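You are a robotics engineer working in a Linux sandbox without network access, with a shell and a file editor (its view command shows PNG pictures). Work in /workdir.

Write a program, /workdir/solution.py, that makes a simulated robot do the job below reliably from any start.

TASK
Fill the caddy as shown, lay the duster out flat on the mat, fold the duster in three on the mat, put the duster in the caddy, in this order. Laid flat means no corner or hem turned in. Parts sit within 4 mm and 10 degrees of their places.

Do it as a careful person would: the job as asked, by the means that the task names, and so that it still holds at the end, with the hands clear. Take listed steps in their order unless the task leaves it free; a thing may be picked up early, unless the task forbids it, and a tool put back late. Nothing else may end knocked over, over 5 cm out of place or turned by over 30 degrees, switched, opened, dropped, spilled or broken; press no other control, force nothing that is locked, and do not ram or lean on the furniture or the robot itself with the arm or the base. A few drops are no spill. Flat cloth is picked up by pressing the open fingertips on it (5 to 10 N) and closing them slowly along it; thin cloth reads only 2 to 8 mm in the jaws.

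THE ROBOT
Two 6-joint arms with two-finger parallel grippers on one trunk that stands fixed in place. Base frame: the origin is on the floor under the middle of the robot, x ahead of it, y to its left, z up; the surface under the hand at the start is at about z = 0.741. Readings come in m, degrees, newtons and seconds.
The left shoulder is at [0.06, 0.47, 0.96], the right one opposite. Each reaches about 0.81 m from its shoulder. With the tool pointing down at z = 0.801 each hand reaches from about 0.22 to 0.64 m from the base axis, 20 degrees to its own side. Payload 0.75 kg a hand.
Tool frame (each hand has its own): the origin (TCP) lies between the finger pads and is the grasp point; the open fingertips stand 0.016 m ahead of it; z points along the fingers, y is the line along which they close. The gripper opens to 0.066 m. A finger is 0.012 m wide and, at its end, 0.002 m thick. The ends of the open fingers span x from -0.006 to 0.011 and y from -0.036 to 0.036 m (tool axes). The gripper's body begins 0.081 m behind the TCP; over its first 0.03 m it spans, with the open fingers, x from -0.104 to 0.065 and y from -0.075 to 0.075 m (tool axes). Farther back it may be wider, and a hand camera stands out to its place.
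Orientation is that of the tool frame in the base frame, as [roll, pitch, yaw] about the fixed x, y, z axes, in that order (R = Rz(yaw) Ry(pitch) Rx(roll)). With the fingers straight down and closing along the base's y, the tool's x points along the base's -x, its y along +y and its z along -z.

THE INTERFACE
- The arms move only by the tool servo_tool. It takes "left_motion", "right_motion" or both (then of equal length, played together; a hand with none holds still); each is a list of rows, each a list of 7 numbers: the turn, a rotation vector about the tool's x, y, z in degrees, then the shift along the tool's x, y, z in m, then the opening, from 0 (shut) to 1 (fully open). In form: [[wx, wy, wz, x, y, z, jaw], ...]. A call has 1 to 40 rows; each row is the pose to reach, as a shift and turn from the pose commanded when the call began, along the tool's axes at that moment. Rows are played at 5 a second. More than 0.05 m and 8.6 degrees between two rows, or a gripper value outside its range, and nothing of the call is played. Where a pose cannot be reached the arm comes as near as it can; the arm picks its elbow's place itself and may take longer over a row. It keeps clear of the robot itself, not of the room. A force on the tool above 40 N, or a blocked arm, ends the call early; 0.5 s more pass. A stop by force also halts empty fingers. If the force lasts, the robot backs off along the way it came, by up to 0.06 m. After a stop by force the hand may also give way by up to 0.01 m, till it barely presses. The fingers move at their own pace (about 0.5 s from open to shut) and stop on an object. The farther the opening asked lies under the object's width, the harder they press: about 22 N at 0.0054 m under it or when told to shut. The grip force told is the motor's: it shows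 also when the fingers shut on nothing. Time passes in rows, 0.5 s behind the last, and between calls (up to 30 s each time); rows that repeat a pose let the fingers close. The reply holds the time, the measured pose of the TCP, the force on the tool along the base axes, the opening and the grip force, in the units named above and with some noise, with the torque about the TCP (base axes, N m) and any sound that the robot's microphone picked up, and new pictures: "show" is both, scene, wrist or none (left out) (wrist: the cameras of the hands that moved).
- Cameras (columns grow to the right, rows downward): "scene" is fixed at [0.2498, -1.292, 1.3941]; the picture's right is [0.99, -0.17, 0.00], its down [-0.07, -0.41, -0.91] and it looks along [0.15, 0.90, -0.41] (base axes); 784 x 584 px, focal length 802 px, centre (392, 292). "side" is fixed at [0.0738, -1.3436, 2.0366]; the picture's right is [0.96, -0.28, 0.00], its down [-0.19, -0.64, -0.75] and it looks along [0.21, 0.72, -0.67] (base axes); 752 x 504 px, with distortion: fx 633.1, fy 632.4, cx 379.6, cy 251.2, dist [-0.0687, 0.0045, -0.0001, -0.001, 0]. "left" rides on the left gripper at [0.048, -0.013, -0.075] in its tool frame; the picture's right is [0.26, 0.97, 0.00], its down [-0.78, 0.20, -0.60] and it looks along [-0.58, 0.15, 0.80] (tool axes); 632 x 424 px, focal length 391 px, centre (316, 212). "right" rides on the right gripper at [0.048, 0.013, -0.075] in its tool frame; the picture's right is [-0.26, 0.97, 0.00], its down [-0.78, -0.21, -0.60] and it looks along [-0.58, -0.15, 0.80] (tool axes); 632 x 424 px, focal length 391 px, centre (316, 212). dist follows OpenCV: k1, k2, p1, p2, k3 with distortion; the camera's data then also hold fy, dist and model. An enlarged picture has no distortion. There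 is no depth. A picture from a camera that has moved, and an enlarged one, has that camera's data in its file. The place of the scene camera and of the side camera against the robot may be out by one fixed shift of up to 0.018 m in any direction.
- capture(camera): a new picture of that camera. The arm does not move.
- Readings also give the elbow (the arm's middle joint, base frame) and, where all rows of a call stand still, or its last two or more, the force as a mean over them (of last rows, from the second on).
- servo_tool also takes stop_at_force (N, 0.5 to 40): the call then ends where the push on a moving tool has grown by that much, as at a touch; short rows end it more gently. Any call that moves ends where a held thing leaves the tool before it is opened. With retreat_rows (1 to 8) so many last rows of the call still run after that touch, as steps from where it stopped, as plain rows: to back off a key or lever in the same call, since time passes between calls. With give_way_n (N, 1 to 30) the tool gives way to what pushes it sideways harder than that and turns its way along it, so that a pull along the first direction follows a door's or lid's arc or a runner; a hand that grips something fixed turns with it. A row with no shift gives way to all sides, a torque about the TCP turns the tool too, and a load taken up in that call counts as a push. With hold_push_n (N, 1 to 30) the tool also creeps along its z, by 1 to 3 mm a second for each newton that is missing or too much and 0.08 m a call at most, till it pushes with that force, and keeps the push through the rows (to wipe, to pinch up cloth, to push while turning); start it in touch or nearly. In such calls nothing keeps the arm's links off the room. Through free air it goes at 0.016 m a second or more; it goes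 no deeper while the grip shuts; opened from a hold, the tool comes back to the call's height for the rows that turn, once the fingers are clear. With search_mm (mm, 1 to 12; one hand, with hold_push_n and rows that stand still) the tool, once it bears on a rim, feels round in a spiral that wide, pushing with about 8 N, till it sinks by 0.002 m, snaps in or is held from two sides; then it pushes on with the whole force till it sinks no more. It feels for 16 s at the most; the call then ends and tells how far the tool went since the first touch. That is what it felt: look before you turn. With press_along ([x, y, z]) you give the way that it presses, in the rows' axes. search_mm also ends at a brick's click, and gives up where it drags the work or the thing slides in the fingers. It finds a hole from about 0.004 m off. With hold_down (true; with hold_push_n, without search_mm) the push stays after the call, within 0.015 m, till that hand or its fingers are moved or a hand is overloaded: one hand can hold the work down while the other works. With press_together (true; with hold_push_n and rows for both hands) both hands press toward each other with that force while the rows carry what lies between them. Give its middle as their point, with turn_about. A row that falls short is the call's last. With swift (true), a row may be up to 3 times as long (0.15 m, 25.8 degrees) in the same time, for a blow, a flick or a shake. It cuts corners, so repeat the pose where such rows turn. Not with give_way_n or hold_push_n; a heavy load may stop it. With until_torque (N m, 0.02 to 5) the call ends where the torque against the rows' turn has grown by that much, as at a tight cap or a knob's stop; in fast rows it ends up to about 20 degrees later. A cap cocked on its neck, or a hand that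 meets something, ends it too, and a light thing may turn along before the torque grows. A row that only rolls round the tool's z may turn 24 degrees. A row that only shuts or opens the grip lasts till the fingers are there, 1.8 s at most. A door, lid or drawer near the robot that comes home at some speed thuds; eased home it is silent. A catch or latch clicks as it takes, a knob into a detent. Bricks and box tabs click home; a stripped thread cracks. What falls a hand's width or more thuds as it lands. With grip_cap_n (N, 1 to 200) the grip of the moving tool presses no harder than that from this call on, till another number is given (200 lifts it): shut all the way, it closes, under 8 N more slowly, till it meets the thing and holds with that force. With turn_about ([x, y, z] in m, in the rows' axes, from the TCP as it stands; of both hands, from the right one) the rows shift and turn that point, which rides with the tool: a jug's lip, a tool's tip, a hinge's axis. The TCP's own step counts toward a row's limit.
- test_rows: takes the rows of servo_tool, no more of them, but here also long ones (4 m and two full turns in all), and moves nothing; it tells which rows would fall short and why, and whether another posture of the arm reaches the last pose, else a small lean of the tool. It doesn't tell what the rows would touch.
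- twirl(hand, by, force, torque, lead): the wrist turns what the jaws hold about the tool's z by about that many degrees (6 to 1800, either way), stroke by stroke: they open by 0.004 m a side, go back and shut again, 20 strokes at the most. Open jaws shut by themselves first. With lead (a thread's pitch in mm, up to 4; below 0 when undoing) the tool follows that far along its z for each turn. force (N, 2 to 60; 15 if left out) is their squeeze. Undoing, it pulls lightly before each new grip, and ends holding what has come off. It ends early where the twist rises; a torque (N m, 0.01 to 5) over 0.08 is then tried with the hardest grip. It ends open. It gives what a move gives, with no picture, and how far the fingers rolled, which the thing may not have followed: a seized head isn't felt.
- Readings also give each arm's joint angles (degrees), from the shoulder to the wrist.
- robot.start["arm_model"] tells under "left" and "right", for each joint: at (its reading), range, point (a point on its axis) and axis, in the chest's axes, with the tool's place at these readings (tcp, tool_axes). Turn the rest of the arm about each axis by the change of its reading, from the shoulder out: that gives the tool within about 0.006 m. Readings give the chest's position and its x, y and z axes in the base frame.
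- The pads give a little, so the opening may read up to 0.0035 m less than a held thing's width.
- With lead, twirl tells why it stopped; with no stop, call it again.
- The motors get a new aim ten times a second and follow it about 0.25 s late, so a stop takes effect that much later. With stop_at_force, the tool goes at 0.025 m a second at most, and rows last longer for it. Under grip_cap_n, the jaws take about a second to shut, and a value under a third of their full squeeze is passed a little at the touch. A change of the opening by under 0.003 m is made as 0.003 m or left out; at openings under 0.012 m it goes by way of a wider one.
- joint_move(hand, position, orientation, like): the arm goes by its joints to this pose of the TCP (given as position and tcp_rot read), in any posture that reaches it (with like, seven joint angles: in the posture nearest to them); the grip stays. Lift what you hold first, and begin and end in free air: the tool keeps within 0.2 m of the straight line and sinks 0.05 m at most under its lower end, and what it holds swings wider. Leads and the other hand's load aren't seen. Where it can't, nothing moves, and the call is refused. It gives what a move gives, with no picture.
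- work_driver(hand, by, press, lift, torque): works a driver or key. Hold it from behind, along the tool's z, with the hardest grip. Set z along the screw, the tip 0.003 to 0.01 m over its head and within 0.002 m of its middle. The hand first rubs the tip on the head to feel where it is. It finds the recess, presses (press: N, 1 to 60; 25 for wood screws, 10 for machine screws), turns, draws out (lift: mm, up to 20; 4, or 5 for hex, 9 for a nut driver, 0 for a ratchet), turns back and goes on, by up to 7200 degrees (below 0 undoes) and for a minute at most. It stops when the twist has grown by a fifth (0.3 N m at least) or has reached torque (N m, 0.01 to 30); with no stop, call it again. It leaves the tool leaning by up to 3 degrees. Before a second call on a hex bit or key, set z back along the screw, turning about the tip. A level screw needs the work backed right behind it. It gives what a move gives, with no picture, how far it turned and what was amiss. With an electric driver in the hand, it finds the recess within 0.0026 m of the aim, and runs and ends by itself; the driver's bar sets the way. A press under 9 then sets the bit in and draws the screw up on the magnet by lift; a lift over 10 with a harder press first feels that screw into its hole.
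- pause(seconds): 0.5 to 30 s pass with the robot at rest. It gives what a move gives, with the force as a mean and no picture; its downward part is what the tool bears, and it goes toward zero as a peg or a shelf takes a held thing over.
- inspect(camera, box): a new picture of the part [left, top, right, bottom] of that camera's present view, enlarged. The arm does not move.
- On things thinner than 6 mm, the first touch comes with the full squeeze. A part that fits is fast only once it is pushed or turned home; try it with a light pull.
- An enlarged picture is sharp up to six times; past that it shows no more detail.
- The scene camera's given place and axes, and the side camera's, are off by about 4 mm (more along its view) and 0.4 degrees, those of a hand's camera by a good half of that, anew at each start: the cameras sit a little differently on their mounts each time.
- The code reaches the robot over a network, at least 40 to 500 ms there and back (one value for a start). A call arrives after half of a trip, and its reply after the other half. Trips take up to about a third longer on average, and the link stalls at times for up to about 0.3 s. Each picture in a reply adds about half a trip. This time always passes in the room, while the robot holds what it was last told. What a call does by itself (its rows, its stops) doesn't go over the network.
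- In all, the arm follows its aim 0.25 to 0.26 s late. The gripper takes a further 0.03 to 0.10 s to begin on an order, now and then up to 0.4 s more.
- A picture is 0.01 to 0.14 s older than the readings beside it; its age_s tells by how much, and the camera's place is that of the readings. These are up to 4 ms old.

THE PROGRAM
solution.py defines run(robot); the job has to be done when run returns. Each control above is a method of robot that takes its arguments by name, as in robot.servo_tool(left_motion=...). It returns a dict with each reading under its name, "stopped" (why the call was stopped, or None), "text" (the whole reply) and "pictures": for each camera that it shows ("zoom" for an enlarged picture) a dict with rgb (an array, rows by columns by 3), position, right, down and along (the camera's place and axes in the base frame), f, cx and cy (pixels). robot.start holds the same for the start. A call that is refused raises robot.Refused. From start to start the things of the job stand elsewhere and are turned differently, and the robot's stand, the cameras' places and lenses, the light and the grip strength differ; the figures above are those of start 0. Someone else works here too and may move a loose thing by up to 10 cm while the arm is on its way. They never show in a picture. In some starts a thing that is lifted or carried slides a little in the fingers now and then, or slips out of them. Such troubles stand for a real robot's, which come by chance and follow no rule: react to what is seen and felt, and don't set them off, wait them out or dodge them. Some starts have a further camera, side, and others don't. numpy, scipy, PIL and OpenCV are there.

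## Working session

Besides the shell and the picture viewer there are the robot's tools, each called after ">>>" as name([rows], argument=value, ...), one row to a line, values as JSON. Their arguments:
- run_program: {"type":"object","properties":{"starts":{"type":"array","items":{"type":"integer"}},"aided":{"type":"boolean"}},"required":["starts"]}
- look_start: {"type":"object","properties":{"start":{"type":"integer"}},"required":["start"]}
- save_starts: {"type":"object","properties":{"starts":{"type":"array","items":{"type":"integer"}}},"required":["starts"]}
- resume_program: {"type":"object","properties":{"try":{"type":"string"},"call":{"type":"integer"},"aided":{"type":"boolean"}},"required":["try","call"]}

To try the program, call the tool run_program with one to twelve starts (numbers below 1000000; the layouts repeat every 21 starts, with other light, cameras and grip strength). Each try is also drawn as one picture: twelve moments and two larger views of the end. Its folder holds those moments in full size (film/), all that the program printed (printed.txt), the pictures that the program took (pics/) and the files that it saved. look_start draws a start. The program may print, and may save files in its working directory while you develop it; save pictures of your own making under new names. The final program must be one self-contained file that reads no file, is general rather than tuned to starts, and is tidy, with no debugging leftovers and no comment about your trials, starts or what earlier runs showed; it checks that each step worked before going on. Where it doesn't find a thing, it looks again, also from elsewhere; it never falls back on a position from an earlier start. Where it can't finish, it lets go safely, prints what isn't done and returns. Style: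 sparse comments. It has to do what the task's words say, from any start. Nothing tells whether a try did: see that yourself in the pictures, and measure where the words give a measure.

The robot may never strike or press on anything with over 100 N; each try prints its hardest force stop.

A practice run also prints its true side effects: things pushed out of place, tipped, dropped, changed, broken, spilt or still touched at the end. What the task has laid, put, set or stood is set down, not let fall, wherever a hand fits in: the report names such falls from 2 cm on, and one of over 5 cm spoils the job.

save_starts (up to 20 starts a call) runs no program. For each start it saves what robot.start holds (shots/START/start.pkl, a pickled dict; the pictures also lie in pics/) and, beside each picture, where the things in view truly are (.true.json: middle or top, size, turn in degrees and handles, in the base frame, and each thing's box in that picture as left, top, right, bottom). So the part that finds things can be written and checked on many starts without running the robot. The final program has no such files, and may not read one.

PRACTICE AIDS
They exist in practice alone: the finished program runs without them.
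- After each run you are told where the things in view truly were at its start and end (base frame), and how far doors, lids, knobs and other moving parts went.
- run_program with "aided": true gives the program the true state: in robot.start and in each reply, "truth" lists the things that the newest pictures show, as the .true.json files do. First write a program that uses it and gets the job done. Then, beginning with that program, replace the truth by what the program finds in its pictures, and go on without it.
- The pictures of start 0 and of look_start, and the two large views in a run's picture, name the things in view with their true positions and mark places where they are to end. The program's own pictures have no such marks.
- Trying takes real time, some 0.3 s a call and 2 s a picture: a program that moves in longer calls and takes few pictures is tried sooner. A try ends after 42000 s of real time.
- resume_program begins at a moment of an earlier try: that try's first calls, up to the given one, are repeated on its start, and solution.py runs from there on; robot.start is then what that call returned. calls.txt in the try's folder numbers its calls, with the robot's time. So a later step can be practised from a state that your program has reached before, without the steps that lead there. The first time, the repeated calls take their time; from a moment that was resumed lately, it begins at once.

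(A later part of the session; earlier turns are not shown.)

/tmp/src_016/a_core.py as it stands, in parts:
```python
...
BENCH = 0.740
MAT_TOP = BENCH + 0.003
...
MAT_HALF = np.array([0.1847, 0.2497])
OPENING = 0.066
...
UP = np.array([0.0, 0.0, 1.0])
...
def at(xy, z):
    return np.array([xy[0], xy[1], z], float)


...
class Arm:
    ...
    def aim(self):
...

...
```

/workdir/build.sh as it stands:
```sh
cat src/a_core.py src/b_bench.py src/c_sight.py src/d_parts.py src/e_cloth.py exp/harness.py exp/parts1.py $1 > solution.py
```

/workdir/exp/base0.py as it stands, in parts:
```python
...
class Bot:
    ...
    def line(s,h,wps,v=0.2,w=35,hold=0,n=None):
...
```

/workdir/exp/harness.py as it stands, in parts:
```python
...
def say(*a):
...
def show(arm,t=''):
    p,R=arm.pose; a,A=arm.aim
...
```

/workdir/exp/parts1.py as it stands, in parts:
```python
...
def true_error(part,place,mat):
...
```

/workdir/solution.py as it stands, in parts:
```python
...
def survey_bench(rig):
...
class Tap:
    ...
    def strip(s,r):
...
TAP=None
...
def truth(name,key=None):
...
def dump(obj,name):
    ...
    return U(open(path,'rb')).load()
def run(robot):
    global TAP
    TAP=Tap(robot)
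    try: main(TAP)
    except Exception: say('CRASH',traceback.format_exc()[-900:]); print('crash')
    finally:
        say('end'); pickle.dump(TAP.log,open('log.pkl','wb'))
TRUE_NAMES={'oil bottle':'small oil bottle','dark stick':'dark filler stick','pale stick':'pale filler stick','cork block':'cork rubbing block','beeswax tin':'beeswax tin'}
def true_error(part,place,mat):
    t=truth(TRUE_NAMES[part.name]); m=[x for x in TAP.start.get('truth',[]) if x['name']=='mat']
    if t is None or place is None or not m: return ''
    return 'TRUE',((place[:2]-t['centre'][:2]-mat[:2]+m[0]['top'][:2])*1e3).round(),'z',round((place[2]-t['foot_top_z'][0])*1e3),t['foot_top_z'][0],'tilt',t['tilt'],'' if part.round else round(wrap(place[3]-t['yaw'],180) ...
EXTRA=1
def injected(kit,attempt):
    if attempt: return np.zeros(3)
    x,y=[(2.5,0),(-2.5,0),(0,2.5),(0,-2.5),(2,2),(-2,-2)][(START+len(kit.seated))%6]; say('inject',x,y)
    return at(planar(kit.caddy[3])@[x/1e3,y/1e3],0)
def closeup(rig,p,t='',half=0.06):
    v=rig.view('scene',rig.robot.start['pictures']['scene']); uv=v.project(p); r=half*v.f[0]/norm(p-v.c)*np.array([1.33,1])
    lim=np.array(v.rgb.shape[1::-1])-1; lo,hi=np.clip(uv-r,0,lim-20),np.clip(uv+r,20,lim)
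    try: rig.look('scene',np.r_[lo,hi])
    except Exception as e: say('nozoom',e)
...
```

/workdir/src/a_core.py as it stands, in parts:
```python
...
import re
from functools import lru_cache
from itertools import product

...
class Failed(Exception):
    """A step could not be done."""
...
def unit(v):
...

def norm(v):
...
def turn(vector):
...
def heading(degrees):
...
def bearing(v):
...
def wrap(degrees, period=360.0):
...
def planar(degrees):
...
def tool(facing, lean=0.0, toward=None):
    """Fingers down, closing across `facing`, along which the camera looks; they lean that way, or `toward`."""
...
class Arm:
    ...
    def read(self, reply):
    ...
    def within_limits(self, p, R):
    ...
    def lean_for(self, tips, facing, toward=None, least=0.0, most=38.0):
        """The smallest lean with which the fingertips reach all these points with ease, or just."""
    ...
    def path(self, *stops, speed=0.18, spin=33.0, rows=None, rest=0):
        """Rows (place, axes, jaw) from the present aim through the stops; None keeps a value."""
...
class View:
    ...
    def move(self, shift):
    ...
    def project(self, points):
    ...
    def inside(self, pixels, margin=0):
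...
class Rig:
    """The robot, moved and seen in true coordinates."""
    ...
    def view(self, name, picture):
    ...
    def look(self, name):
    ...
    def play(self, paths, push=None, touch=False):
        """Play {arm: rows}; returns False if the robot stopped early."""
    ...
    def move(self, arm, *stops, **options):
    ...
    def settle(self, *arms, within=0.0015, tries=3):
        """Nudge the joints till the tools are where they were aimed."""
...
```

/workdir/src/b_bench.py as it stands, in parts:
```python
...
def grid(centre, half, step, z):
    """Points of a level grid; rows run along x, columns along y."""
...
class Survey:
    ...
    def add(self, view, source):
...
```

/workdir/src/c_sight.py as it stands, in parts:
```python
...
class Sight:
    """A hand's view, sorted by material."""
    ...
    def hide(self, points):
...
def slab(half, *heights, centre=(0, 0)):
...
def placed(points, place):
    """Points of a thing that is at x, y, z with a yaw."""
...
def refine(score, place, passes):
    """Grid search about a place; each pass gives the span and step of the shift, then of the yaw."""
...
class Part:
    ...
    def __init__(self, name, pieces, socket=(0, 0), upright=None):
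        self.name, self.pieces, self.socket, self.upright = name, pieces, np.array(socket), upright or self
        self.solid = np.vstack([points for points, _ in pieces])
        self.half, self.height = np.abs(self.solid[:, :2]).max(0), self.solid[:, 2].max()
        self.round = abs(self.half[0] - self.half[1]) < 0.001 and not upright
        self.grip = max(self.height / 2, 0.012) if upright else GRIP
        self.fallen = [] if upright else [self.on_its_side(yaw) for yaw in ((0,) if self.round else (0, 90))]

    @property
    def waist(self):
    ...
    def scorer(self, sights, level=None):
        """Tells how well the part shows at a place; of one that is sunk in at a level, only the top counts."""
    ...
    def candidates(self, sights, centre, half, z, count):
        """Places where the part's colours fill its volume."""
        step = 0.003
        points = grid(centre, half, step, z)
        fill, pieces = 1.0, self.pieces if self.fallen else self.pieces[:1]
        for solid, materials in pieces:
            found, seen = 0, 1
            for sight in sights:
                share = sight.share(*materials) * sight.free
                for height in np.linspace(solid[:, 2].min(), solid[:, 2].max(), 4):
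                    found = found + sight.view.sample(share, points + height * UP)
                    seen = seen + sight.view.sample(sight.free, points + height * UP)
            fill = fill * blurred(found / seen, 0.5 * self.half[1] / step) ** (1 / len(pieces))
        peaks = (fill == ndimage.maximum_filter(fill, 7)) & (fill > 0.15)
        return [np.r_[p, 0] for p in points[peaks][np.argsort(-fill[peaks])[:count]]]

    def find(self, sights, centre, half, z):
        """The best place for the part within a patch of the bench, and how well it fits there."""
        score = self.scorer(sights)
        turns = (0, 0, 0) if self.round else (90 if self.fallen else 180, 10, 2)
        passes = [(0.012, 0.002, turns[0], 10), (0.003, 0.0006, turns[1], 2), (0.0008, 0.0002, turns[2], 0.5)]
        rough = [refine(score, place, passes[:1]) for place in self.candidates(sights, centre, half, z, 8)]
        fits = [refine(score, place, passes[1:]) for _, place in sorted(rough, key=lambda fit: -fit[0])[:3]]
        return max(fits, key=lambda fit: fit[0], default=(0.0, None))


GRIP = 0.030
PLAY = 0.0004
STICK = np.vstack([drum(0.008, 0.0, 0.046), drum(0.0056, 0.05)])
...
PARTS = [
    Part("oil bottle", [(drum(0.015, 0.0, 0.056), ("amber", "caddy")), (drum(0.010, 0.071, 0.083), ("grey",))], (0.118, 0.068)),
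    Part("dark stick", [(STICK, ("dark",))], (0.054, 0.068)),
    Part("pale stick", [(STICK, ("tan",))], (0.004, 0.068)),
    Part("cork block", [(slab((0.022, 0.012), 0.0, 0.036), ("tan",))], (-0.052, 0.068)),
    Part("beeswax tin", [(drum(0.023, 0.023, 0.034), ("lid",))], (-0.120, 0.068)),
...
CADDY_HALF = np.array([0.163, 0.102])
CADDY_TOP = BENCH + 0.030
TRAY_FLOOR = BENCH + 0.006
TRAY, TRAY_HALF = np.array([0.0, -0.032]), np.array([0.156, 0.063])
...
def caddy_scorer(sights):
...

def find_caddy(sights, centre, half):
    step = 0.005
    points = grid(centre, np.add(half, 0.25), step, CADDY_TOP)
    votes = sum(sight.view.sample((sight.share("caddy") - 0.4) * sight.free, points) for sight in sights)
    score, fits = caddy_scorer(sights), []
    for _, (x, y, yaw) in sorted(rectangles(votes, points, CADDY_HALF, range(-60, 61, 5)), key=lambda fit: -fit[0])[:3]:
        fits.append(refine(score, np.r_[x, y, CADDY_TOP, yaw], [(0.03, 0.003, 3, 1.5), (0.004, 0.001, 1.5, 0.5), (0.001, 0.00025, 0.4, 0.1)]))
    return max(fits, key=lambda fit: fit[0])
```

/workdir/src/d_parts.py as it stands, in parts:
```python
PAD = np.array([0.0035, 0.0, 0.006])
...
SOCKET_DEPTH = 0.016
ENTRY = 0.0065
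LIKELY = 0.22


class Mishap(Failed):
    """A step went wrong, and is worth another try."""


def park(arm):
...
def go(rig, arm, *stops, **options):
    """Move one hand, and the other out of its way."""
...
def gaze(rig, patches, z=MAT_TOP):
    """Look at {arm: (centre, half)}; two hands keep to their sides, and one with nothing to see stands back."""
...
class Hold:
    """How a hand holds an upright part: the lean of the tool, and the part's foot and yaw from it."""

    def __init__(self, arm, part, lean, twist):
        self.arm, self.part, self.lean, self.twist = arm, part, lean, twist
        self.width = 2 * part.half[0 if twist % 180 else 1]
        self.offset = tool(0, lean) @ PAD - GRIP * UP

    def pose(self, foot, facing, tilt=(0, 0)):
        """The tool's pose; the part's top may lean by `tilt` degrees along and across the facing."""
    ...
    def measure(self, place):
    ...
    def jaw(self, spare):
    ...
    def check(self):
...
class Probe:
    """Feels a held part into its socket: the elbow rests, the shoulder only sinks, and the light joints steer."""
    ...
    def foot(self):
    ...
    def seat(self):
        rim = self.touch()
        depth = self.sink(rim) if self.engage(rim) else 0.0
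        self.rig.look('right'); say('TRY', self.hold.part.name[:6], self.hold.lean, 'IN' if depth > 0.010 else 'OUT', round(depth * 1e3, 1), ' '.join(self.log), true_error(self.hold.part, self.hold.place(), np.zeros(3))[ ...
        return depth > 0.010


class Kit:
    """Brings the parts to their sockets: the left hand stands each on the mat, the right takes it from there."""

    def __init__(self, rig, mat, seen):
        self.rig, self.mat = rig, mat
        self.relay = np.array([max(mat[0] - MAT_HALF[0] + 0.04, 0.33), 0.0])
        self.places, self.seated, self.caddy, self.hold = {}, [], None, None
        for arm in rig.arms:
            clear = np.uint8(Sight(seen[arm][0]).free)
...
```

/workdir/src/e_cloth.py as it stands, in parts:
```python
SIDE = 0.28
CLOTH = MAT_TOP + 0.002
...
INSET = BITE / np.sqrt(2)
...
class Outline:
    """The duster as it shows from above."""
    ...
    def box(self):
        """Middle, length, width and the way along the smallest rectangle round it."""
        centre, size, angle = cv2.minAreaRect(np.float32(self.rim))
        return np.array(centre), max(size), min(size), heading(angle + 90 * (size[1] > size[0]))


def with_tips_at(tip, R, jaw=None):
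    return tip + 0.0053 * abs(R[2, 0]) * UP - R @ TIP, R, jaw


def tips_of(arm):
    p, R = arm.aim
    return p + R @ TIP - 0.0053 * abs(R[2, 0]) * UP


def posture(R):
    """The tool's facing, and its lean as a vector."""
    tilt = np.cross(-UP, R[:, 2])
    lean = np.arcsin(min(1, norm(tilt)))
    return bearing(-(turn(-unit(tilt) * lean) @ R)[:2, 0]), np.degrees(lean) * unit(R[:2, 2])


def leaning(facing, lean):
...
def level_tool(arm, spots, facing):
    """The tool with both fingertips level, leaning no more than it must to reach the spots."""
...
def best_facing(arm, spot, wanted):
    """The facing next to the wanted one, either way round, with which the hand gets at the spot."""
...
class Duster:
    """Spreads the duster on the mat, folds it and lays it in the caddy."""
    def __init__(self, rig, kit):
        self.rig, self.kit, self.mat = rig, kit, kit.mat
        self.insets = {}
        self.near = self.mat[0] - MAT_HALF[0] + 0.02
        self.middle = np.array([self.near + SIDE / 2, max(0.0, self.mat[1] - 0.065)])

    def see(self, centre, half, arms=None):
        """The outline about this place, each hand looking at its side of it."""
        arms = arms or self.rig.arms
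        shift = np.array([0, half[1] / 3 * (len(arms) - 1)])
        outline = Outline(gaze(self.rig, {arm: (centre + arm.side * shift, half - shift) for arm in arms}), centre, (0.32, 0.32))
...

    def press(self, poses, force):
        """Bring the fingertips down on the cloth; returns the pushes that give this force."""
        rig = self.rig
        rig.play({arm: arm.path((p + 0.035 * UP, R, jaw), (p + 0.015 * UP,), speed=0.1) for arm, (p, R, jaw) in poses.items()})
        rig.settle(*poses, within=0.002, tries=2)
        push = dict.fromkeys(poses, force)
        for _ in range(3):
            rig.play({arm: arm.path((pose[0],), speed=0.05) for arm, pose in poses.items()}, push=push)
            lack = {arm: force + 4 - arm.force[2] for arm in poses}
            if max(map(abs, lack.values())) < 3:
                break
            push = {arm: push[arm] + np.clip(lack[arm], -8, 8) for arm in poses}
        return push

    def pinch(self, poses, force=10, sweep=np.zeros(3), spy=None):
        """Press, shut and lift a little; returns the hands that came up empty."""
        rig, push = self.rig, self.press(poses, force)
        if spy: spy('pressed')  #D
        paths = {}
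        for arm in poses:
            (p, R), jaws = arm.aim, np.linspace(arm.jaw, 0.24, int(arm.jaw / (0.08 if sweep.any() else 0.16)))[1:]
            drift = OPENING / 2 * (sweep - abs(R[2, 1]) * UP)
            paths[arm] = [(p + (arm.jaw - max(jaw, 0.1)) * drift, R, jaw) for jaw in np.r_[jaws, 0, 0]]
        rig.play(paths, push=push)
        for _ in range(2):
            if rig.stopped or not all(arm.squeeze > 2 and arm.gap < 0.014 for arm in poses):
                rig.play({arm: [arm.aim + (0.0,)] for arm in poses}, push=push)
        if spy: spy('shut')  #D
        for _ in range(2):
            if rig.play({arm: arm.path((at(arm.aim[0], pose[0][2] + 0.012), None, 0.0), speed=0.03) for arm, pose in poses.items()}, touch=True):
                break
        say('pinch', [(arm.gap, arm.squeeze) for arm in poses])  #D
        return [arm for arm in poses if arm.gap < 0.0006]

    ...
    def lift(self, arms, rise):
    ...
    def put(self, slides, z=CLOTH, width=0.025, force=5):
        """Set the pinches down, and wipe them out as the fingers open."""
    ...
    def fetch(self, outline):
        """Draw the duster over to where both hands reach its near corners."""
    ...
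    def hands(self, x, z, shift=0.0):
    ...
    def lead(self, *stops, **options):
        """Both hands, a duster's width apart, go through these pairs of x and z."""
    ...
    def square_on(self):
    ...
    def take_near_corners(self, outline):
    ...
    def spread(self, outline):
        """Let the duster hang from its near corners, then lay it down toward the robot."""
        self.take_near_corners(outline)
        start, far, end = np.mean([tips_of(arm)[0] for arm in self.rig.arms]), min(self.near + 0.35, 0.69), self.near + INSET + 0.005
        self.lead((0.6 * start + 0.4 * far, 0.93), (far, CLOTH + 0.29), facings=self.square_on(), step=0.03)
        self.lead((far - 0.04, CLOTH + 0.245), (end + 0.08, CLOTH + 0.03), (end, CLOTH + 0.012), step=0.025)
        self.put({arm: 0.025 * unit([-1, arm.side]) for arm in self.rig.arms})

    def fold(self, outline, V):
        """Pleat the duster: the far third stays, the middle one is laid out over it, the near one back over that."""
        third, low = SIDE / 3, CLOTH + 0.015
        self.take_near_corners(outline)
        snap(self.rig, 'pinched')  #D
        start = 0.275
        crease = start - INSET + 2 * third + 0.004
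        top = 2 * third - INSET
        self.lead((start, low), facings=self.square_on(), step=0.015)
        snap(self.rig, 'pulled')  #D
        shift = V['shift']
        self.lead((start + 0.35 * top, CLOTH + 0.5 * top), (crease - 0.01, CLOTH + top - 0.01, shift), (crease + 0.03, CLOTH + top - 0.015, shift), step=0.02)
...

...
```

```bash
cd /workdir && python - <<'E'
def edit(path, pairs):
    s=open(path).read()
    for a,b in pairs:
        assert s.count(a)==1,(path,a,s.count(a))
        s=s.replace(a,b)
    open(path,'w').write(s)
edit('src/d_parts.py',[
('GRIP = 0.030\n',''),
('''LIKELY = 0.22


class Mishap(Failed):
    """A step went wrong, and is worth another try."""
''','''LIKELY, SURE = 0.22, 0.33
'''),
('''    """How a hand holds an upright part: the lean of the tool, and the part's foot and yaw from it."""''','''    """How a hand holds a part: the lean of the tool, and the part's foot and yaw from it."""'''),
('self.offset = tool(0, lean) @ PAD - GRIP * UP','self.offset = tool(0, lean) @ PAD - part.grip * UP'),
("self.rig.look('right'); say('TRY'","say('TRY'"),
])
s=open('src/d_parts.py').read()
s=s[:s.index('class Kit:')]+'''def within(xy, place, half):
    return (np.abs((xy[:2] - place[:2]) @ planar(place[-1])) < half).all()


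class Kit:
    """Brings the parts to their sockets: the left hand stands each on the mat, the right takes it from there."""

    def __init__(self, rig, mat, seen):
        self.rig, self.mat = rig, mat
        self.relay = at([max(mat[0] - MAT_HALF[0] + 0.04, 0.33), 0.0], MAT_TOP)
        self.places, self.seated, self.upset, self.caddy, self.hold = {}, [], set(), None, None
        for arm in rig.arms:
            clear = np.uint8(Sight(seen[arm][0]).free)
            arm.lens = seen[arm][0], cv2.distanceTransform(clear, cv2.DIST_L2, 3) - cv2.distanceTransform(1 - clear, cv2.DIST_L2, 3)
        sights = [Sight(view) for view in seen[rig.left]]
        for part in PARTS:
            self.note(part, sights, mat[:2] + [-0.04, 0.25], (0.22, 0.36))
        if not self.note_caddy([Sight(view) for view in seen[rig.right]], mat[:2] + [0, -0.37]):
            self.find_caddy()

    @property
    def tray(self):
        return np.r_[placed(at(TRAY, 0), self.caddy), self.caddy[3]]

    def socket(self, part):
        return placed(at(part.socket, 0), self.caddy)

    def seat_of(self, part):
        return np.r_[self.socket(part) - SOCKET_DEPTH * UP, self.caddy[3] + 90]

    def floor(self, xy):
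        if self.caddy is not None and within(xy, self.caddy, CADDY_HALF):
            return TRAY_FLOOR if within(xy, self.tray, TRAY_HALF) else CADDY_TOP
        return MAT_TOP if within(xy, self.mat, MAT_HALF) else BENCH

    def shape_of(self, part):
        return next((shape for shape in self.places if shape.upright is part), None)

    def note(self, part, sights, centre, half):
        """Note where in a patch the part is, and whether it has fallen over; returns how well it shows, or 0."""
        floors = [self.floor(point) for point in grid(centre, half, 0.02, 0).reshape(-1, 3)]
        levels = [self.floor(centre)] if np.ptp(floors) < 0.01 else [min(floors), CADDY_TOP]
        self.places.pop(self.shape_of(part), None)
        fits = []
        for shape, z in product([part] + part.fallen * (part in self.upset), levels):
            fit, place = shape.find(sights, centre, half, z)
            if fit > LIKELY and abs(self.floor(place) - z) < 0.01:
                place[2] = self.floor(place)
                fits.append((*refine(shape.scorer(sights), place, [(0.002, 0.0003, 0 if shape.round else 1.5, 0.5)]), shape))
        say('note', part.name, [(round(f, 2), p.round(3), ([part] + part.fallen).index(s)) for f, p, s in fits], true_error(part, fits[0][1] if fits else None, self.mat))  #D
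        if not fits:
            return 0.0
        fit, place, shape = max(fits, key=lambda fit: fit[0] + 0.04 * (fit[2] is part))
        self.places[shape] = place
        return fit

    def hide_seated(self, sights):
        for sight, part in product(sights, self.seated):
            sight.hide(np.maximum(placed(part.solid, self.seat_of(part)), [-9, -9, CADDY_TOP]))
        return sights

    def seek(self, part):
        """Look over the bench, patch by patch, till the part shows clearly; else take the best sign of it."""
        left, right = self.rig.arms
        patches = [(left, self.mat[:2] + [-0.10, 0.38]), (left, self.mat[:2] + [-0.08, 0.15]), (right, self.mat[:2] + [-0.08, -0.08]),
                   (right, self.caddy[:2] + [-0.07, 0.03]), (right, self.caddy[:2] + [0.1, 0.03]), (left, self.mat[:2] + [0.1, 0.3]),
                   (right, self.mat[:2] + [0.1, -0.08]), (left, self.mat[:2] + [-0.05, 0.58])]
        signs = []
        for arm, centre in patches:
            sights = self.hide_seated(gaze(self.rig, {arm: (centre, (0.12, 0.14))}))
            for sight, (other, place) in product(sights, self.places.items()):
                sight.hide(placed(other.solid, place))
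            if fit := self.note(part, sights, centre, (0.17, 0.2)):
                shape = self.shape_of(part)
                signs.append((fit, shape, self.places.pop(shape)))
                if fit > SURE:
                    break
        if not signs:
            raise Mishap(f"the {part.name} was not found")
        _, shape, self.places[shape] = max(signs, key=lambda sign: sign[0])

    def note_caddy(self, sights, centre):
        fit, place = fit_caddy(sights, centre, (0.12, 0.15))
        say('caddy', round(fit, 2), place, self.caddy)  #D
        if fit > 0.45:
            self.caddy = place
        return fit > 0.45

    def caddy_views(self):
        """Views in which the caddy was found, one after the other and each from another place."""
        usual = self.mat[:2] + [0, -0.37]
        last = usual if self.caddy is None else self.caddy[:2]
        for centre, half in ((last + [0, 0.03], (0.16, 0.08)), (last, (0.2, 0.14)), (usual + [0, 0.1], (0.2, 0.2)), (usual - [0, 0.1], (0.2, 0.2))):
            sights = gaze(self.rig, {self.rig.right: (centre, half)}, CADDY_TOP + 0.01)
            if self.note_caddy(sights, centre):
                yield sights

    def find_caddy(self):
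        if not next(self.caddy_views(), None):
            raise Failed("the caddy was not found")

    def is_seated(self, part):
        for sights in self.caddy_views():
            home, proud = (refine(part.scorer(sights, CADDY_TOP), self.seat_of(part) + [0, 0, rise, 0], [(0.0025, 0.0005, 0, 1)])[0]
                           for rise in (0, SOCKET_DEPTH))
            say('seated', part.name, round(home, 2), round(proud, 2), true_error(part, self.seat_of(part), self.mat))  #D
            if home > max(0.17, proud - 0.05):
                return True
        return False

    def clearance(self, hold, place, facing):
        """The space between the opened fingers and the other parts."""
        spaces = [0.02]
        for other, spot in self.places.items():
            if other is not hold.part:
                along, across = np.abs((spot - place)[:2] @ planar(facing))
                rise = max(other.height - hold.part.grip + 0.011, 0)
                span = hold.jaw(0.007) * OPENING / 2 + 0.003 + 0.42 * rise
                spaces.append(np.hypot(max(along - 0.008 - 0.22 * rise, 0), max(across - span, 0)) - other.half.max())
        return min(spaces)

    def plan(self, arm, part, goal, ends):
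        """The best hold and facing with which to take the part to the goal; `ends` gives the facing there for each twist."""
        place, options = self.places[part], []
        radial = arm.facing(place)
        ways = [(radial + swing, 0) for swing in range(-90, 91, 15)] if part.round else [(place[3] - twist, twist) for twist in ends]
        for facing, twist in ways:
            reach = lambda foot: [foot[:3] + (part.grip + rise) * UP for rise in (-0.03, 0.07)]
            leans = [arm.lean_for(reach(place), facing), arm.lean_for(reach(goal), ends[twist])]
            if None not in leans:
                hold = Hold(arm, part, max(leans), twist)
                if arm.within_limits(*hold.pose(place, facing)):
                    cost = abs(wrap(facing - radial)) / 90 + hold.lean / 20 - 150 * min(self.clearance(hold, place, facing), 0.012)
                    options.append((cost, hold, facing))
        if not options:
            del self.places[part]
            raise Mishap(f"the {part.name} is out of reach")
        return min(options, key=lambda option: option[0])[1:]

    def take(self, hold, facing):
        """Home in on the part by sight and grip it; returns the facing."""
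        rig, arm, part = self.rig, hold.arm, hold.part
        place, above = self.places[part], part.height - part.grip + 0.022
        back = 0.025 + 0.0018 * hold.lean
        go(rig, arm, hold.pose(at(place[:2] - back * heading(facing), place[2] + 0.115 - part.grip), facing) + (1.0,), rest=1)
        for close in (False, True, True, True):
            self.note(part.upright, [Sight(rig.look(arm.name))], place[:2], (0.03, 0.03))
            if part not in self.places:
                raise Mishap(f"the {part.name} is not where it was")
            moved, place = norm((self.places[part] - place)[:2]), self.places[part]
            if not part.round:
                facing += wrap(place[3] - hold.twist - facing, 180)
            if close and moved < 0.004:
                break
            rig.move(arm, hold.pose(place[:3] + above * UP, facing) + (1.0,), speed=0.1)
            rig.settle(arm, within=0.002, tries=1)
        del self.places[part]
        p, R = hold.pose(place, facing)
        rig.move(arm, (p + above * UP, R, hold.jaw(0.007)), (p, R), speed=0.07)
        rig.settle(arm, within=0.0012)
        show(arm, 'grasp')  #D
        rig.play({arm: arm.path((None, None, hold.jaw(0.001)), (None, None, 0.0), rows=2)}, touch=True)
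        show(arm, 'shut')  #D
        hold.check()
        self.hold = hold
        hold.measure(place)
        if arm is rig.right and part is part.upright:
            fit, place = refine(part.scorer([Sight(rig.look(arm.name))]), hold.place(), [(0.004, 0.0004, 0, 1)])
            say('offset', hold.lean, round(facing), hold.offset * 1e3, 'fit', round(fit, 2), ((place - hold.place())[:2] @ planar(facing) * 1e3).round(1), true_error(part, place, self.mat))  #D
            if fit > 0.25:
                hold.measure(place)
        return facing

    def carry(self, hold, *stops, speed=0.15):
        go(self.rig, hold.arm, *(hold.pose(foot, facing) for foot, facing in stops), speed=speed)
        show(hold.arm, 'carried'); fault(self.rig, hold.arm, hold.part.name)  #D
        hold.check()

    def let_go(self, hold, rise=0.075):
        arm, self.hold = hold.arm, None
        self.rig.play({arm: arm.path((None, None, hold.jaw(0.006)), rows=1, rest=2)}, touch=True)
        self.rig.move(arm, (arm.aim[0] + 0.02 * UP,), speed=0.05)
        self.rig.move(arm, (arm.aim[0] + (rise - 0.02) * UP,))

    def set_down(self, hold, facing, goal, end, height):
        """Carry the part at this height, and set it down on the mat."""
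        arm = hold.arm
        self.carry(hold, (at(hold.place(), height), facing), speed=0.1)
        self.carry(hold, (at(goal, height), end), (goal + 0.008 * UP, end))
        self.rig.play({arm: arm.path(hold.pose(goal, end), speed=0.03)}, push={arm: 4})
        show(arm, 'down')  #D
        hold.check()
        self.places[hold.part] = np.r_[hold.place()[:2], MAT_TOP, end + hold.twist]
        self.let_go(hold)

    def shift(self, arm, part, goal, ends):
        """Take the part and set it down at the goal, passing over what stands in the way."""
        hold, facing = self.plan(arm, part, goal, ends)
        facing = self.take(hold, facing)
        way = np.linspace(hold.place()[:2], goal[:2], 30)
        things = list(self.places.items()) + [(other, self.seat_of(other)) for other in self.seated]
        tops = [spot[2] + other.height for other, spot in things if np.linalg.norm(way - spot[:2], axis=1).min() < 0.075]
        self.set_down(hold, facing, goal, ends[hold.twist], 0.013 + max(tops + [self.floor(spot) + 0.012 for spot in way]))

    def hand_over(self, part):
        radial, across = self.rig.left.facing(self.relay), self.rig.right.facing(self.relay) + 90
        # The block is left with its length across the right hand's way.
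        ends = {0: radial} if part.round else {twist: radial + wrap(across - twist - radial, 180) for twist in (0, 90, 180, 270)}
        self.shift(self.rig.left, part, self.relay, ends)

    def stand_up(self, fallen):
        """Lay a fallen part with its top toward the robot, grip it with the tool leaning back, and pitch it upright."""
        arm = self.rig.arms[int(self.places[fallen][1] < 0)]
        goal = at([self.relay[0] + 0.02, 0.06 * arm.side], MAT_TOP)
        if norm(self.places[fallen][:3] - goal) > 0.03 or abs(wrap(self.places[fallen][3] - 180)) > 20:
            self.shift(arm, fallen, goal, {0: 180, 180: 0})
        hold = Hold(arm, fallen, -35, 0)
        facing = self.take(hold, self.places[fallen][3])
        if abs(wrap(fallen.upright.half[0] and facing - 180)) > 60:
            raise Mishap(f"the {fallen.name} lies the other way round")
        self.carry(hold, (at(hold.place(), MAT_TOP + 0.08), facing), speed=0.08)
        standing = Hold(arm, fallen.upright, 55, 0 if abs(hold.width - 2 * fallen.upright.half[1]) < 0.001 else 90)
        standing.offset = turn([0, -np.pi / 2, 0]) @ (hold.offset + [-fallen.upright.waist, 0, fallen.height / 2])
        self.hold = standing
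        self.rig.move(arm, standing.pose(goal + 0.07 * UP, 0), spin=25)
        self.set_down(standing, 0, goal, 0, MAT_TOP + 0.03)

    def caddy_sight(self, hold):
        sight = Sight(self.rig.look("right"))
        sight.hide(placed(hold.part.solid, hold.place()))
        return sight

    def beside(self, hold, rise=0.022):
        """The place next to the socket from which the held part does not hide it."""
        return placed(at(hold.part.socket + [-0.008 - 0.0007 * hold.lean, 0.022 + hold.part.half[0]], rise), self.caddy), self.caddy[3]

    def aim_at_socket(self, hold):
        """Fit the caddy anew from close by; if it seems to have moved, look for it from higher up first."""
        for least in (0.45, 0.25):
            score = caddy_scorer(self.hide_seated([self.caddy_sight(hold)]))
            fit, place = refine(score, self.caddy, [(0.008, 0.001, 1.5, 0.5), (0.001, 0.0002, 0.4, 0.1)])
            say('local caddy', round(fit, 2), ((place - self.caddy) * [1e3, 1e3, 1e3, 1]).round(1), true_error(hold.part, hold.place(), self.mat))  #D
            if fit > least:
                self.caddy = place
                return
            self.carry(hold, self.beside(hold, 0.13))
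            self.note_caddy([self.caddy_sight(hold)], self.caddy[:2])
            self.carry(hold, self.beside(hold, 0.13), self.beside(hold))
        raise Mishap("the caddy is not where it was")

    def insert(self, part):
        rig, arm = self.rig, self.rig.right
        hold, facing = self.plan(arm, part, self.socket(part), dict.fromkeys([0] if part.round else [90, 270], self.caddy[3]))
        facing = self.take(hold, facing)
        self.carry(hold, (at(hold.place(), self.beside(hold)[0][2]), facing), speed=0.1)
        for _ in range(3):
            beside, end = self.beside(hold)
            self.carry(hold, (beside + 0.02 * at(heading(end + 90), 0), end), (beside, end))
            self.aim_at_socket(hold)
            if Probe(rig, hold, self.socket(part), self.caddy[3]).seat():
                return self.let_go(hold)
            self.carry(hold, (at(hold.place(), CADDY_TOP + 0.028), end), speed=0.06)
        raise Mishap(f"the {part.name} did not go in")

    def release(self):
        """Set down what is still held, and raise the open hands."""
        hold, self.hold = self.hold, None
        if hold and hold.firm:
            facing = hold.place()[3] - hold.twist
            self.set_down(hold, facing, self.relay, hold.arm.facing(self.relay), max(CADDY_TOP + 0.028, hold.place()[2]))
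        for arm in self.rig.arms:
            self.rig.move(arm, (None, None, max(arm.jaw, min(1.0, (arm.gap + 0.012) / OPENING))), rest=2)
            self.rig.move(arm, (at(arm.aim[0], max(arm.aim[0][2], 0.88)),))

    def bring(self, part):
        if not self.shape_of(part):
            self.seek(part)
        if part not in self.places:
            self.stand_up(self.shape_of(part))
        if norm(self.places[part][:2] - self.rig.right.shoulder[:2]) > 0.62:
            self.hand_over(part)
        self.insert(part)
        if not self.is_seated(part):
            raise Mishap(f"the {part.name} does not show in its socket")

    def fill(self):
        for part in PARTS:
            for attempt in range(7):
                try:
                    if attempt:
                        self.upset.add(part)
                        self.release()
                        if self.is_seated(part):
                            break
                    self.bring(part)
                    break
                except Mishap as mishap:
                    print(mishap)
                    say('MISHAP', mishap)  #D
            else:
                raise Failed(f"the {part.name} is not in the caddy")
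            self.seated.append(part)
'''
open('src/d_parts.py','w').write(s)
edit('src/c_sight.py',[('def find_caddy(','def fit_caddy(')])
E
```

```text
(no output)
```

```bash
cd /workdir && cat > exp/ed.py <<'E'
def edit(path, pairs):
    s=open(path).read()
    for a,b in pairs:
        assert s.count(a)==1,(path,a,s.count(a))
        s=s.replace(a,b)
    open(path,'w').write(s)
E
python - <<'E'
import sys; sys.path.insert(0,'exp'); from ed import edit
edit('src/a_core.py',[('from itertools import product','from itertools import islice, product')])
edit('src/c_sight.py',[
('''        self.grip = max(self.height / 2, 0.012) if upright else GRIP
''','''        self.grip = max(self.height / 2, 0.012) if upright else GRIP
        # How far either way its yaw has to be searched.
        self.swing = 0 if self.round else 180 if self.upright.round else 90
'''),
('''        turns = (0, 0, 0) if self.round else (90 if self.fallen else 180, 10, 2)
        passes = [(0.012, 0.002, turns[0], 10), (0.003, 0.0006, turns[1], 2), (0.0008, 0.0002, turns[2], 0.5)]
''','''        passes = [(0.012, 0.002, self.swing, 10), (0.003, 0.0006, min(self.swing, 10), 2), (0.0008, 0.0002, min(self.swing, 2), 0.5)]
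'''),
('return [np.r_[p, 0] for p in','return [np.r_[p, 180] for p in'),
])
edit('src/d_parts.py',[
('for sights in self.caddy_views():\n','for sights in islice(self.caddy_views(), 2):\n'),
('''        if abs(wrap(fallen.upright.half[0] and facing - 180)) > 60:
            raise Mishap(f"the {fallen.name} lies the other way round")
''',''),
('''            if not part.round:
                facing += wrap(place[3] - hold.twist - facing, 180)
''','''            if not part.round:
                facing += wrap(place[3] - hold.twist - facing, 180)
            if part.swing == 180 and abs(wrap(place[3] - hold.twist - facing)) > 90:
                raise Mishap(f"the {part.name} lies the other way round")
'''),
('''        hold, self.hold = self.hold, None
        if hold and hold.firm:
            facing = hold.place()[3] - hold.twist
            self.set_down(hold, facing, self.relay, hold.arm.facing(self.relay), max(CADDY_TOP + 0.028, hold.place()[2]))
''','''        hold = self.hold
        if hold and hold.firm:
            facing = hold.place()[3] - hold.twist
            self.set_down(hold, facing, self.relay, hold.arm.facing(self.relay), max(CADDY_TOP + 0.028, hold.place()[2]))
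        self.hold = None
'''),
('''        if not self.shape_of(part):
            self.seek(part)
''','''        if not self.shape_of(part):
            if self.is_seated(part):
                return
            self.seek(part)
'''),
('''                        if self.is_seated(part):
                            break
''',''),
])

s=open('src/e_cloth.py').read()
s=s[:s.index('    def fold(self')]+'''    def fold(self, outline):
        """Pleat the duster: the far third stays, the middle one is laid out over it, the near one back over that."""
        third, start, shift = SIDE / 3, 0.275, 0.010
        crease, top = start - INSET + 2 * third + 0.004, 2 * third - INSET
        self.take_near_corners(outline)
        self.lead((start, CLOTH + 0.015), facings=self.square_on(), step=0.015)
        self.lead((start + 0.35 * top, CLOTH + 0.5 * top), (crease - 0.01, CLOTH + top - 0.01, shift),
                  (crease + 0.03, CLOTH + top - 0.015, shift), step=0.02)
        self.lead((crease + third + 0.009, CLOTH + third - INSET + 0.008, shift), step=0.015)
        self.lead((crease + third - 0.03, CLOTH + third - INSET + 0.005, shift), (crease + INSET + 0.005, CLOTH + 0.02, shift), step=0.012)
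        self.put({arm: 0.025 * unit([-1, arm.side]) for arm in self.rig.arms}, z=CLOTH + 0.002, force=3)

    def take_strip(self, outline):
        """Scoop up all three layers at the folded duster's end; returns the way along it."""
        rig, arm, width = self.rig, self.rig.right, 0.052
        middle, _, _, along = outline.box()
        along = along * np.sign(along @ (middle - arm.shoulder[:2]))
        facing = bearing(along) - 90

        def scoop(end):
            spot = end + (width / 2 - 0.005) * along
            R = turn(np.radians(5) * at(heading(facing), 0)) @ level_tool(arm, [spot], facing)
            return with_tips_at(at(spot, CLOTH - 0.001 + width / 2 * abs(R[2, 1])), R, width / OPENING)

        end = outline.end(middle, along)
        p, R, _ = scoop(end)
        go(rig, arm, (p + R @ [0.035, 0, -0.085], R, 1.0), rest=1)
        close = Outline([Sight(rig.look(arm.name))], end + 0.02 * along, (0.09, 0.09))
        say('end', end, ((close.end(middle, along) - end) * 1e3).round(1), (close.centre - middle) @ planar(90) @ along)  #D
        if norm(close.end(middle, along) - end) > 0.015 or abs((close.centre - middle) @ planar(90) @ along) > 0.025:
            raise Mishap("the folded duster is not where it was")
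        if self.pinch({arm: scoop(close.end(middle, along))}, 12, 0.7 * at(along, 0)):
            raise Mishap("the folded duster could not be picked up")
        return along

    def stow(self, outline):
        """Let the folded duster hang from one end, and lay it along the tray."""
        arm = self.rig.right
        self.kit.find_caddy()
        along = self.take_strip(outline)
        start, way = tips_of(arm)[:2], self.kit.caddy[3]
        over = lambda x, z: placed(np.array([x, -0.006, TRAY_FLOOR - CADDY_TOP + z]), self.kit.tray)
        self.carry({arm: [at(start + 0.015 * along, 0.80)]}, step=0.025)
        closeup(self.rig, at(start, 0.765), 'raised')  #D
        self.carry({arm: [at(start + 0.04 * along - [0.03, 0], 1.0), at(start - [0.06, 0], 1.11)]}, step=0.025)
        fault(self.rig, arm, 'hung')  #D
        self.carry({arm: [over(-0.02, 0.365), over(0.16, 0.31)]}, {arm: way - 90}, step=0.015)
        closeup(self.rig, over(0.1, 0.15), 'above', 0.18)  #D
        self.carry({arm: [over(0.145, 0.265), over(-0.10, 0.035), over(-0.125, 0.02)]}, step=0.015)
        closeup(self.rig, over(0, 0.02), 'down', 0.18)  #D
        self.put({arm: -0.004 * heading(way)}, z=TRAY_FLOOR + 0.005, force=3)

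    def tuck(self, slack):
        """Look into the tray and draw in what hangs over its rim; returns whether the duster lay all inside."""
        rig, arm = self.rig, self.rig.right
        sights = self.kit.hide_seated(next(self.kit.caddy_views(), []))
        tray, axes = self.kit.tray[:2], planar(self.kit.caddy[3])
        outline = Outline(sights, tray, (0.3, 0.25), CADDY_TOP + 0.002, ("duster",))
        local = (outline.rim - tray) @ axes
        beyond = np.abs(local) - TRAY_HALF
        i, axis = np.unravel_index(beyond.argmax(), beyond.shape)
        say('tray', round(outline.area / SIDE ** 2, 3), local.min(0), local.max(0), outline.true.mean().round(2)); duster()  #D
        if beyond[i, axis] < slack:
            return True
        spot = tray + axes @ np.clip(local[i], 0.025 - TRAY_HALF, TRAY_HALF - 0.025)
        p, R, _ = with_tips_at(at(spot, TRAY_FLOOR + 0.006), level_tool(arm, [spot], best_facing(arm, spot, self.kit.caddy[3])))
        go(rig, arm, (at(p, 0.88), R, 0.0))
        push = self.press({arm: (p, R, 0.0)}, 3)
        stroke = min(beyond[i, axis] + 0.008, 0.05) * np.sign(local[i, axis]) * at(axes[:, axis], 0)
        rig.play({arm: arm.path((p - stroke,), speed=0.04)}, push=push)
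        self.lift([arm], 0.08)
        return False

    def release(self):
        """Lay down what the hands still hold, and raise them open."""
        holding = [arm for arm in self.rig.arms if arm.jaw == 0 and arm.gap > 0.0005]
        if holding:
            self.carry({arm: [at(tips_of(arm), CLOTH + 0.012)] for arm in holding})
            self.put({arm: np.zeros(2) for arm in holding})
        self.rig.play({arm: arm.path((None, None, 1.0), (at(arm.aim[0], max(arm.aim[0][2], 0.86)),)) for arm in self.rig.arms})

    def step(self):
        """Do what the duster's looks call for, so that a spoilt step is done again."""
        if self.stage == "stowed":
            self.tucks += 1
            if self.tuck(0.003 + 0.002 * self.tucks):
                self.stage = "done"
            return
        outline = self.find()
        middle, length, width, along = outline.box()
        if self.stage == "folded" and outline.is_strip():
            self.stow(outline)
            self.stage = "stowed"
        elif outline.is_flat(0.955 - 0.007 * self.spreads) and norm(middle - self.middle) < 0.035 and abs(wrap(bearing(along), 90)) < 10:
            dump((self.rig, self.kit, self), 'flat')  #D
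            self.stage, self.patch = "flat", (np.array([0.49, self.middle[1]]), np.array([0.08, 0.165]))
            self.fold(outline)
            self.stage = "folded"
            dump((self.rig, self.kit, self), 'folded')  #D
        elif outline.centre[1] > self.middle[1] + 0.17:
            self.stage, self.patch = "loose", (self.middle + [0.01, 0.05], np.array([0.17, 0.19]))
            self.fetch(outline)
        else:
            self.stage, self.patch = "loose", (self.middle, np.array([0.16, 0.165]))
            self.spread(outline)
            self.spreads = min(self.spreads + 1, 4)

    def finish(self):
        upset = False
        for _ in range(20):
            try:
                if upset:
                    self.release()
                upset = False
                self.step()
            except Mishap as mishap:
                print(mishap)
                say('MISHAP', mishap)  #D
                upset = True
            if self.stage == "done":
                return
        raise Failed("the duster could not be brought further")
'''
open('src/e_cloth.py','w').write(s)
edit('src/e_cloth.py',[
('''        return np.array(centre), max(size), min(size), heading(angle + 90 * (size[1] > size[0]))
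''','''        return np.array(centre), max(size), min(size), heading(angle + 90 * (size[1] > size[0]))

    def end(self, middle, along):
        """Where the outline begins on this line."""
        ahead, aside = ((self.rim - middle) @ planar(bearing(along))).T
        return middle + along * ahead[np.abs(aside) < 0.012].min(initial=0)

    def fills_box(self, slack):
        middle, length, width, along = self.box()
        corners = slab((length / 2, width / 2), 0)[:, :2] @ planar(bearing(along)).T + middle
        return all(np.linalg.norm(self.rim - corner, axis=1).min() < slack for corner in corners)

    def is_flat(self, share):
        return self.area > share * SIDE ** 2 and self.fills_box(0.026)

    def is_strip(self):
        _, length, width, _ = self.box()
        return length > SIDE - 0.02 and 0.085 < width < 0.118 and self.area < 0.39 * SIDE ** 2 and self.fills_box(0.035)
'''),
('''        self.insets = {}
        self.near = self.mat[0] - MAT_HALF[0] + 0.02
        self.middle = np.array([self.near + SIDE / 2, max(0.0, self.mat[1] - 0.065)])

    def see(self, centre, half, arms=None):
        """The outline about this place, each hand looking at its side of it."""
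        arms = arms or self.rig.arms
''','''        self.stage, self.spreads, self.tucks, self.insets = "loose", 0, 0, {}
        self.near = self.mat[0] - MAT_HALF[0] + 0.02
        self.middle = np.array([self.near + SIDE / 2, max(0.0, self.mat[1] - 0.065)])
        self.patch = self.mat[:2] + [0.08, 0.3], np.array([0.16, 0.15])

    def see(self, centre, half):
        """The outline about this place, each hand within reach looking at its side of it."""
        arms = [arm for arm in self.rig.arms if centre[1] * arm.side > -0.18]
'''),
('''    def press(self, poses, force):
''','''    def find(self):
        """The outline, looked for where it is expected, then all over the bench, and again if it runs out of view."""
        wide = np.array([0.18, 0.18])
        for centre, half in [self.patch] + [(self.mat[:2] + [0, y], wide) for y in (0, 0.35, -0.33)]:
            with suppress(Mishap):
                outline = self.see(centre, half)
                for _ in range(2):
                    if outline.true.mean() < 0.8 or (outline.true.mean() < 0.97 and outline.centre[1] < self.middle[1] + 0.17):
                        outline = self.see(outline.centre, wide)
                return outline
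        raise Failed("the duster was not found")

    def press(self, poses, force):
'''),
('def pinch(self, poses, force=10, sweep=np.zeros(3), spy=None):','def pinch(self, poses, force=10, sweep=np.zeros(3)):'),
("        if spy: spy('pressed')  #D\n",""),("        if spy: spy('shut')  #D\n",""),
('''        self.lead((far - 0.04, CLOTH + 0.245)''','''        fault(self.rig, None, 'spread')  #D
        self.lead((far - 0.04, CLOTH + 0.245)'''),
])
edit('src/a_core.py',[('from functools import','from contextlib import suppress\nfrom functools import')])
open('src/f_run.py','w').write('''def run(robot):
    rig, kit, duster = Rig(robot), None, None
    try:
        kit = Kit(rig, *survey_bench(rig))
        dump((rig, kit), 'survey')  #D
        kit.fill()
        dump((rig, kit), 'filled')  #D
        duster = Duster(rig, kit)
        duster.finish()
        print("done")
    except Failed as failure:
        steps = ["fill the caddy", "lay the duster flat", "fold the duster", "put the duster in the caddy"]
        done = {"loose": 1, "flat": 2}.get(duster.stage, 3) if duster else 0
        print(f"{failure}; not done: {', '.join(steps[done:])}")
        say('FAILED', failure)  #D
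        if kit:
            with suppress(Failed):
                (duster or kit).release()
    with suppress(Failed):
        rig.play({arm: arm.path(park(arm)[:2]) for arm in rig.arms})
''')
E
cat > exp/parts1.py <<'E'
TRUE_NAMES={'oil bottle':'small oil bottle','dark stick':'dark filler stick','pale stick':'pale filler stick','cork block':'cork rubbing block','beeswax tin':'beeswax tin'}
def true_error(part,place,mat):
    t=truth(TRUE_NAMES[part.name]); m=[x for x in TAP.start.get('truth',[]) if x['name']=='mat']
    if t is None or place is None or not m: return ''
    return 'TRUE',((place[:2]-t['centre'][:2]-mat[:2]+m[0]['top'][:2])*1e3).round(),'z',round((place[2]-t['foot_top_z'][0])*1e3),t['foot_top_z'][0],'tilt',t['tilt'],'' if part.round else round(wrap(place[3]-t['yaw'],180),1)
def closeup(rig,p,t='',half=0.06):
    v=rig.view('scene',rig.robot.start['pictures']['scene']); uv=v.project(p); r=half*v.f[0]/norm(p-v.c)*np.array([1.33,1])
    lim=np.array(v.rgb.shape[1::-1])-1; lo,hi=np.clip(uv-r,0,lim-20),np.clip(uv+r,20,lim)
    try: rig.robot.inspect(camera='scene',box=[int(x) for x in np.r_[lo,hi]])
    except Exception as e: say('nozoom',e)
    duster(t)
def duster(t=''):
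    d=truth('duster')
    if d: say(t,'duster',d['own_corners'],d['lies_open'],d['top_z'])
FAULTS={}
def fault(rig,arm,t):
    f=FAULTS.get(t)
    if f and f(rig,arm): del FAULTS[t]; say('FAULT',t)
def plain(robot):
E
sed -n '2,$p' src/f_run.py | sed 's/duster\b/D/g; s/the D/the duster/g' >> exp/parts1.py
echo 'main=plain' > exp/e15.py
cat > final.py <<'E'
import re
s='\n\n'.join(open(f'src/{n}.py').read().strip('\n')+'\n' for n in 'a_core b_bench c_sight d_parts e_cloth f_run'.split())
s=''.join(l for l in s.splitlines(True) if not l.rstrip().endswith('#D'))
open('solution.py','w').write(s)
E
sh build.sh exp/e15.py && python exp/mock.py runs/014_start19 64 && python exp/mock.py runs/017_start46 && python exp/mock.py runs/017_start58
```

```text
crash
[19 t=21] CRASH ^^^^^^^ File "/workdir/solution.py", line 330, in look return self.view(name, self.robot.capture(camera=name)["pictures"][name]) ~~~~~~~~~~~~~~~~~~^^^^^^^^^^^^^ File "/workdir/solution.py", line 1806, in call r=f(**kw); s.log.append((name,kw,s.strip(r))); s.truth=r.get('truth',s.truth) File "/workdir/exp/mock.py", line 49, in call if name=='capture': return dict(r,pictures={kw['camera']:s.render(kw['camera']) if kw['camera'] in s.arms else s.pics[kw['camera']]}) ~~~~~~~~^^^^^^^^^^^^^^ File "/workdir/exp/mock.py", line 27, in render for q in M.PARTS: fill(M.placed(M.drum(q.width/2,0,centre=q.socket) if q.round else M.slab(q.half[::-1],0,centre=q.socket),s.caddy),(80,52,33)) ^^^^^^^ AttributeError: 'Part' object has no attribute 'width' 
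[19 t=21] end
 calls 2 shots 0 sim 21 cpu 7
crash
[19 t=24] CRASH ^^^^^^^ File "/workdir/solution.py", line 330, in look return self.view(name, self.robot.capture(camera=name)["pictures"][name]) ~~~~~~~~~~~~~~~~~~^^^^^^^^^^^^^ File "/workdir/solution.py", line 1806, in call r=f(**kw); s.log.append((name,kw,s.strip(r))); s.truth=r.get('truth',s.truth) File "/workdir/exp/mock.py", line 49, in call if name=='capture': return dict(r,pictures={kw['camera']:s.render(kw['camera']) if kw['camera'] in s.arms else s.pics[kw['camera']]}) ~~~~~~~~^^^^^^^^^^^^^^ File "/workdir/exp/mock.py", line 27, in render for q in M.PARTS: fill(M.placed(M.drum(q.width/2,0,centre=q.socket) if q.round else M.slab(q.half[::-1],0,centre=q.socket),s.caddy),(80,52,33)) ^^^^^^^ AttributeError: 'Part' object has no attribute 'width' 
[19 t=24] end
 calls 2 shots 0 sim 24 cpu 7
crash
[19 t=28] CRASH ^^^^^^^ File "/workdir/solution.py", line 330, in look return self.view(name, self.robot.capture(camera=name)["pictures"][name]) ~~~~~~~~~~~~~~~~~~^^^^^^^^^^^^^ File "/workdir/solution.py", line 1806, in call r=f(**kw); s.log.append((name,kw,s.strip(r))); s.truth=r.get('truth',s.truth) File "/workdir/exp/mock.py", line 49, in call if name=='capture': return dict(r,pictures={kw['camera']:s.render(kw['camera']) if kw['camera'] in s.arms else s.pics[kw['camera']]}) ~~~~~~~~^^^^^^^^^^^^^^ File "/workdir/exp/mock.py", line 27, in render for q in M.PARTS: fill(M.placed(M.drum(q.width/2,0,centre=q.socket) if q.round else M.slab(q.half[::-1],0,centre=q.socket),s.caddy),(80,52,33)) ^^^^^^^ AttributeError: 'Part' object has no attribute 'width' 
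[19 t=28] end
 calls 2 shots 0 sim 28 cpu 7
```

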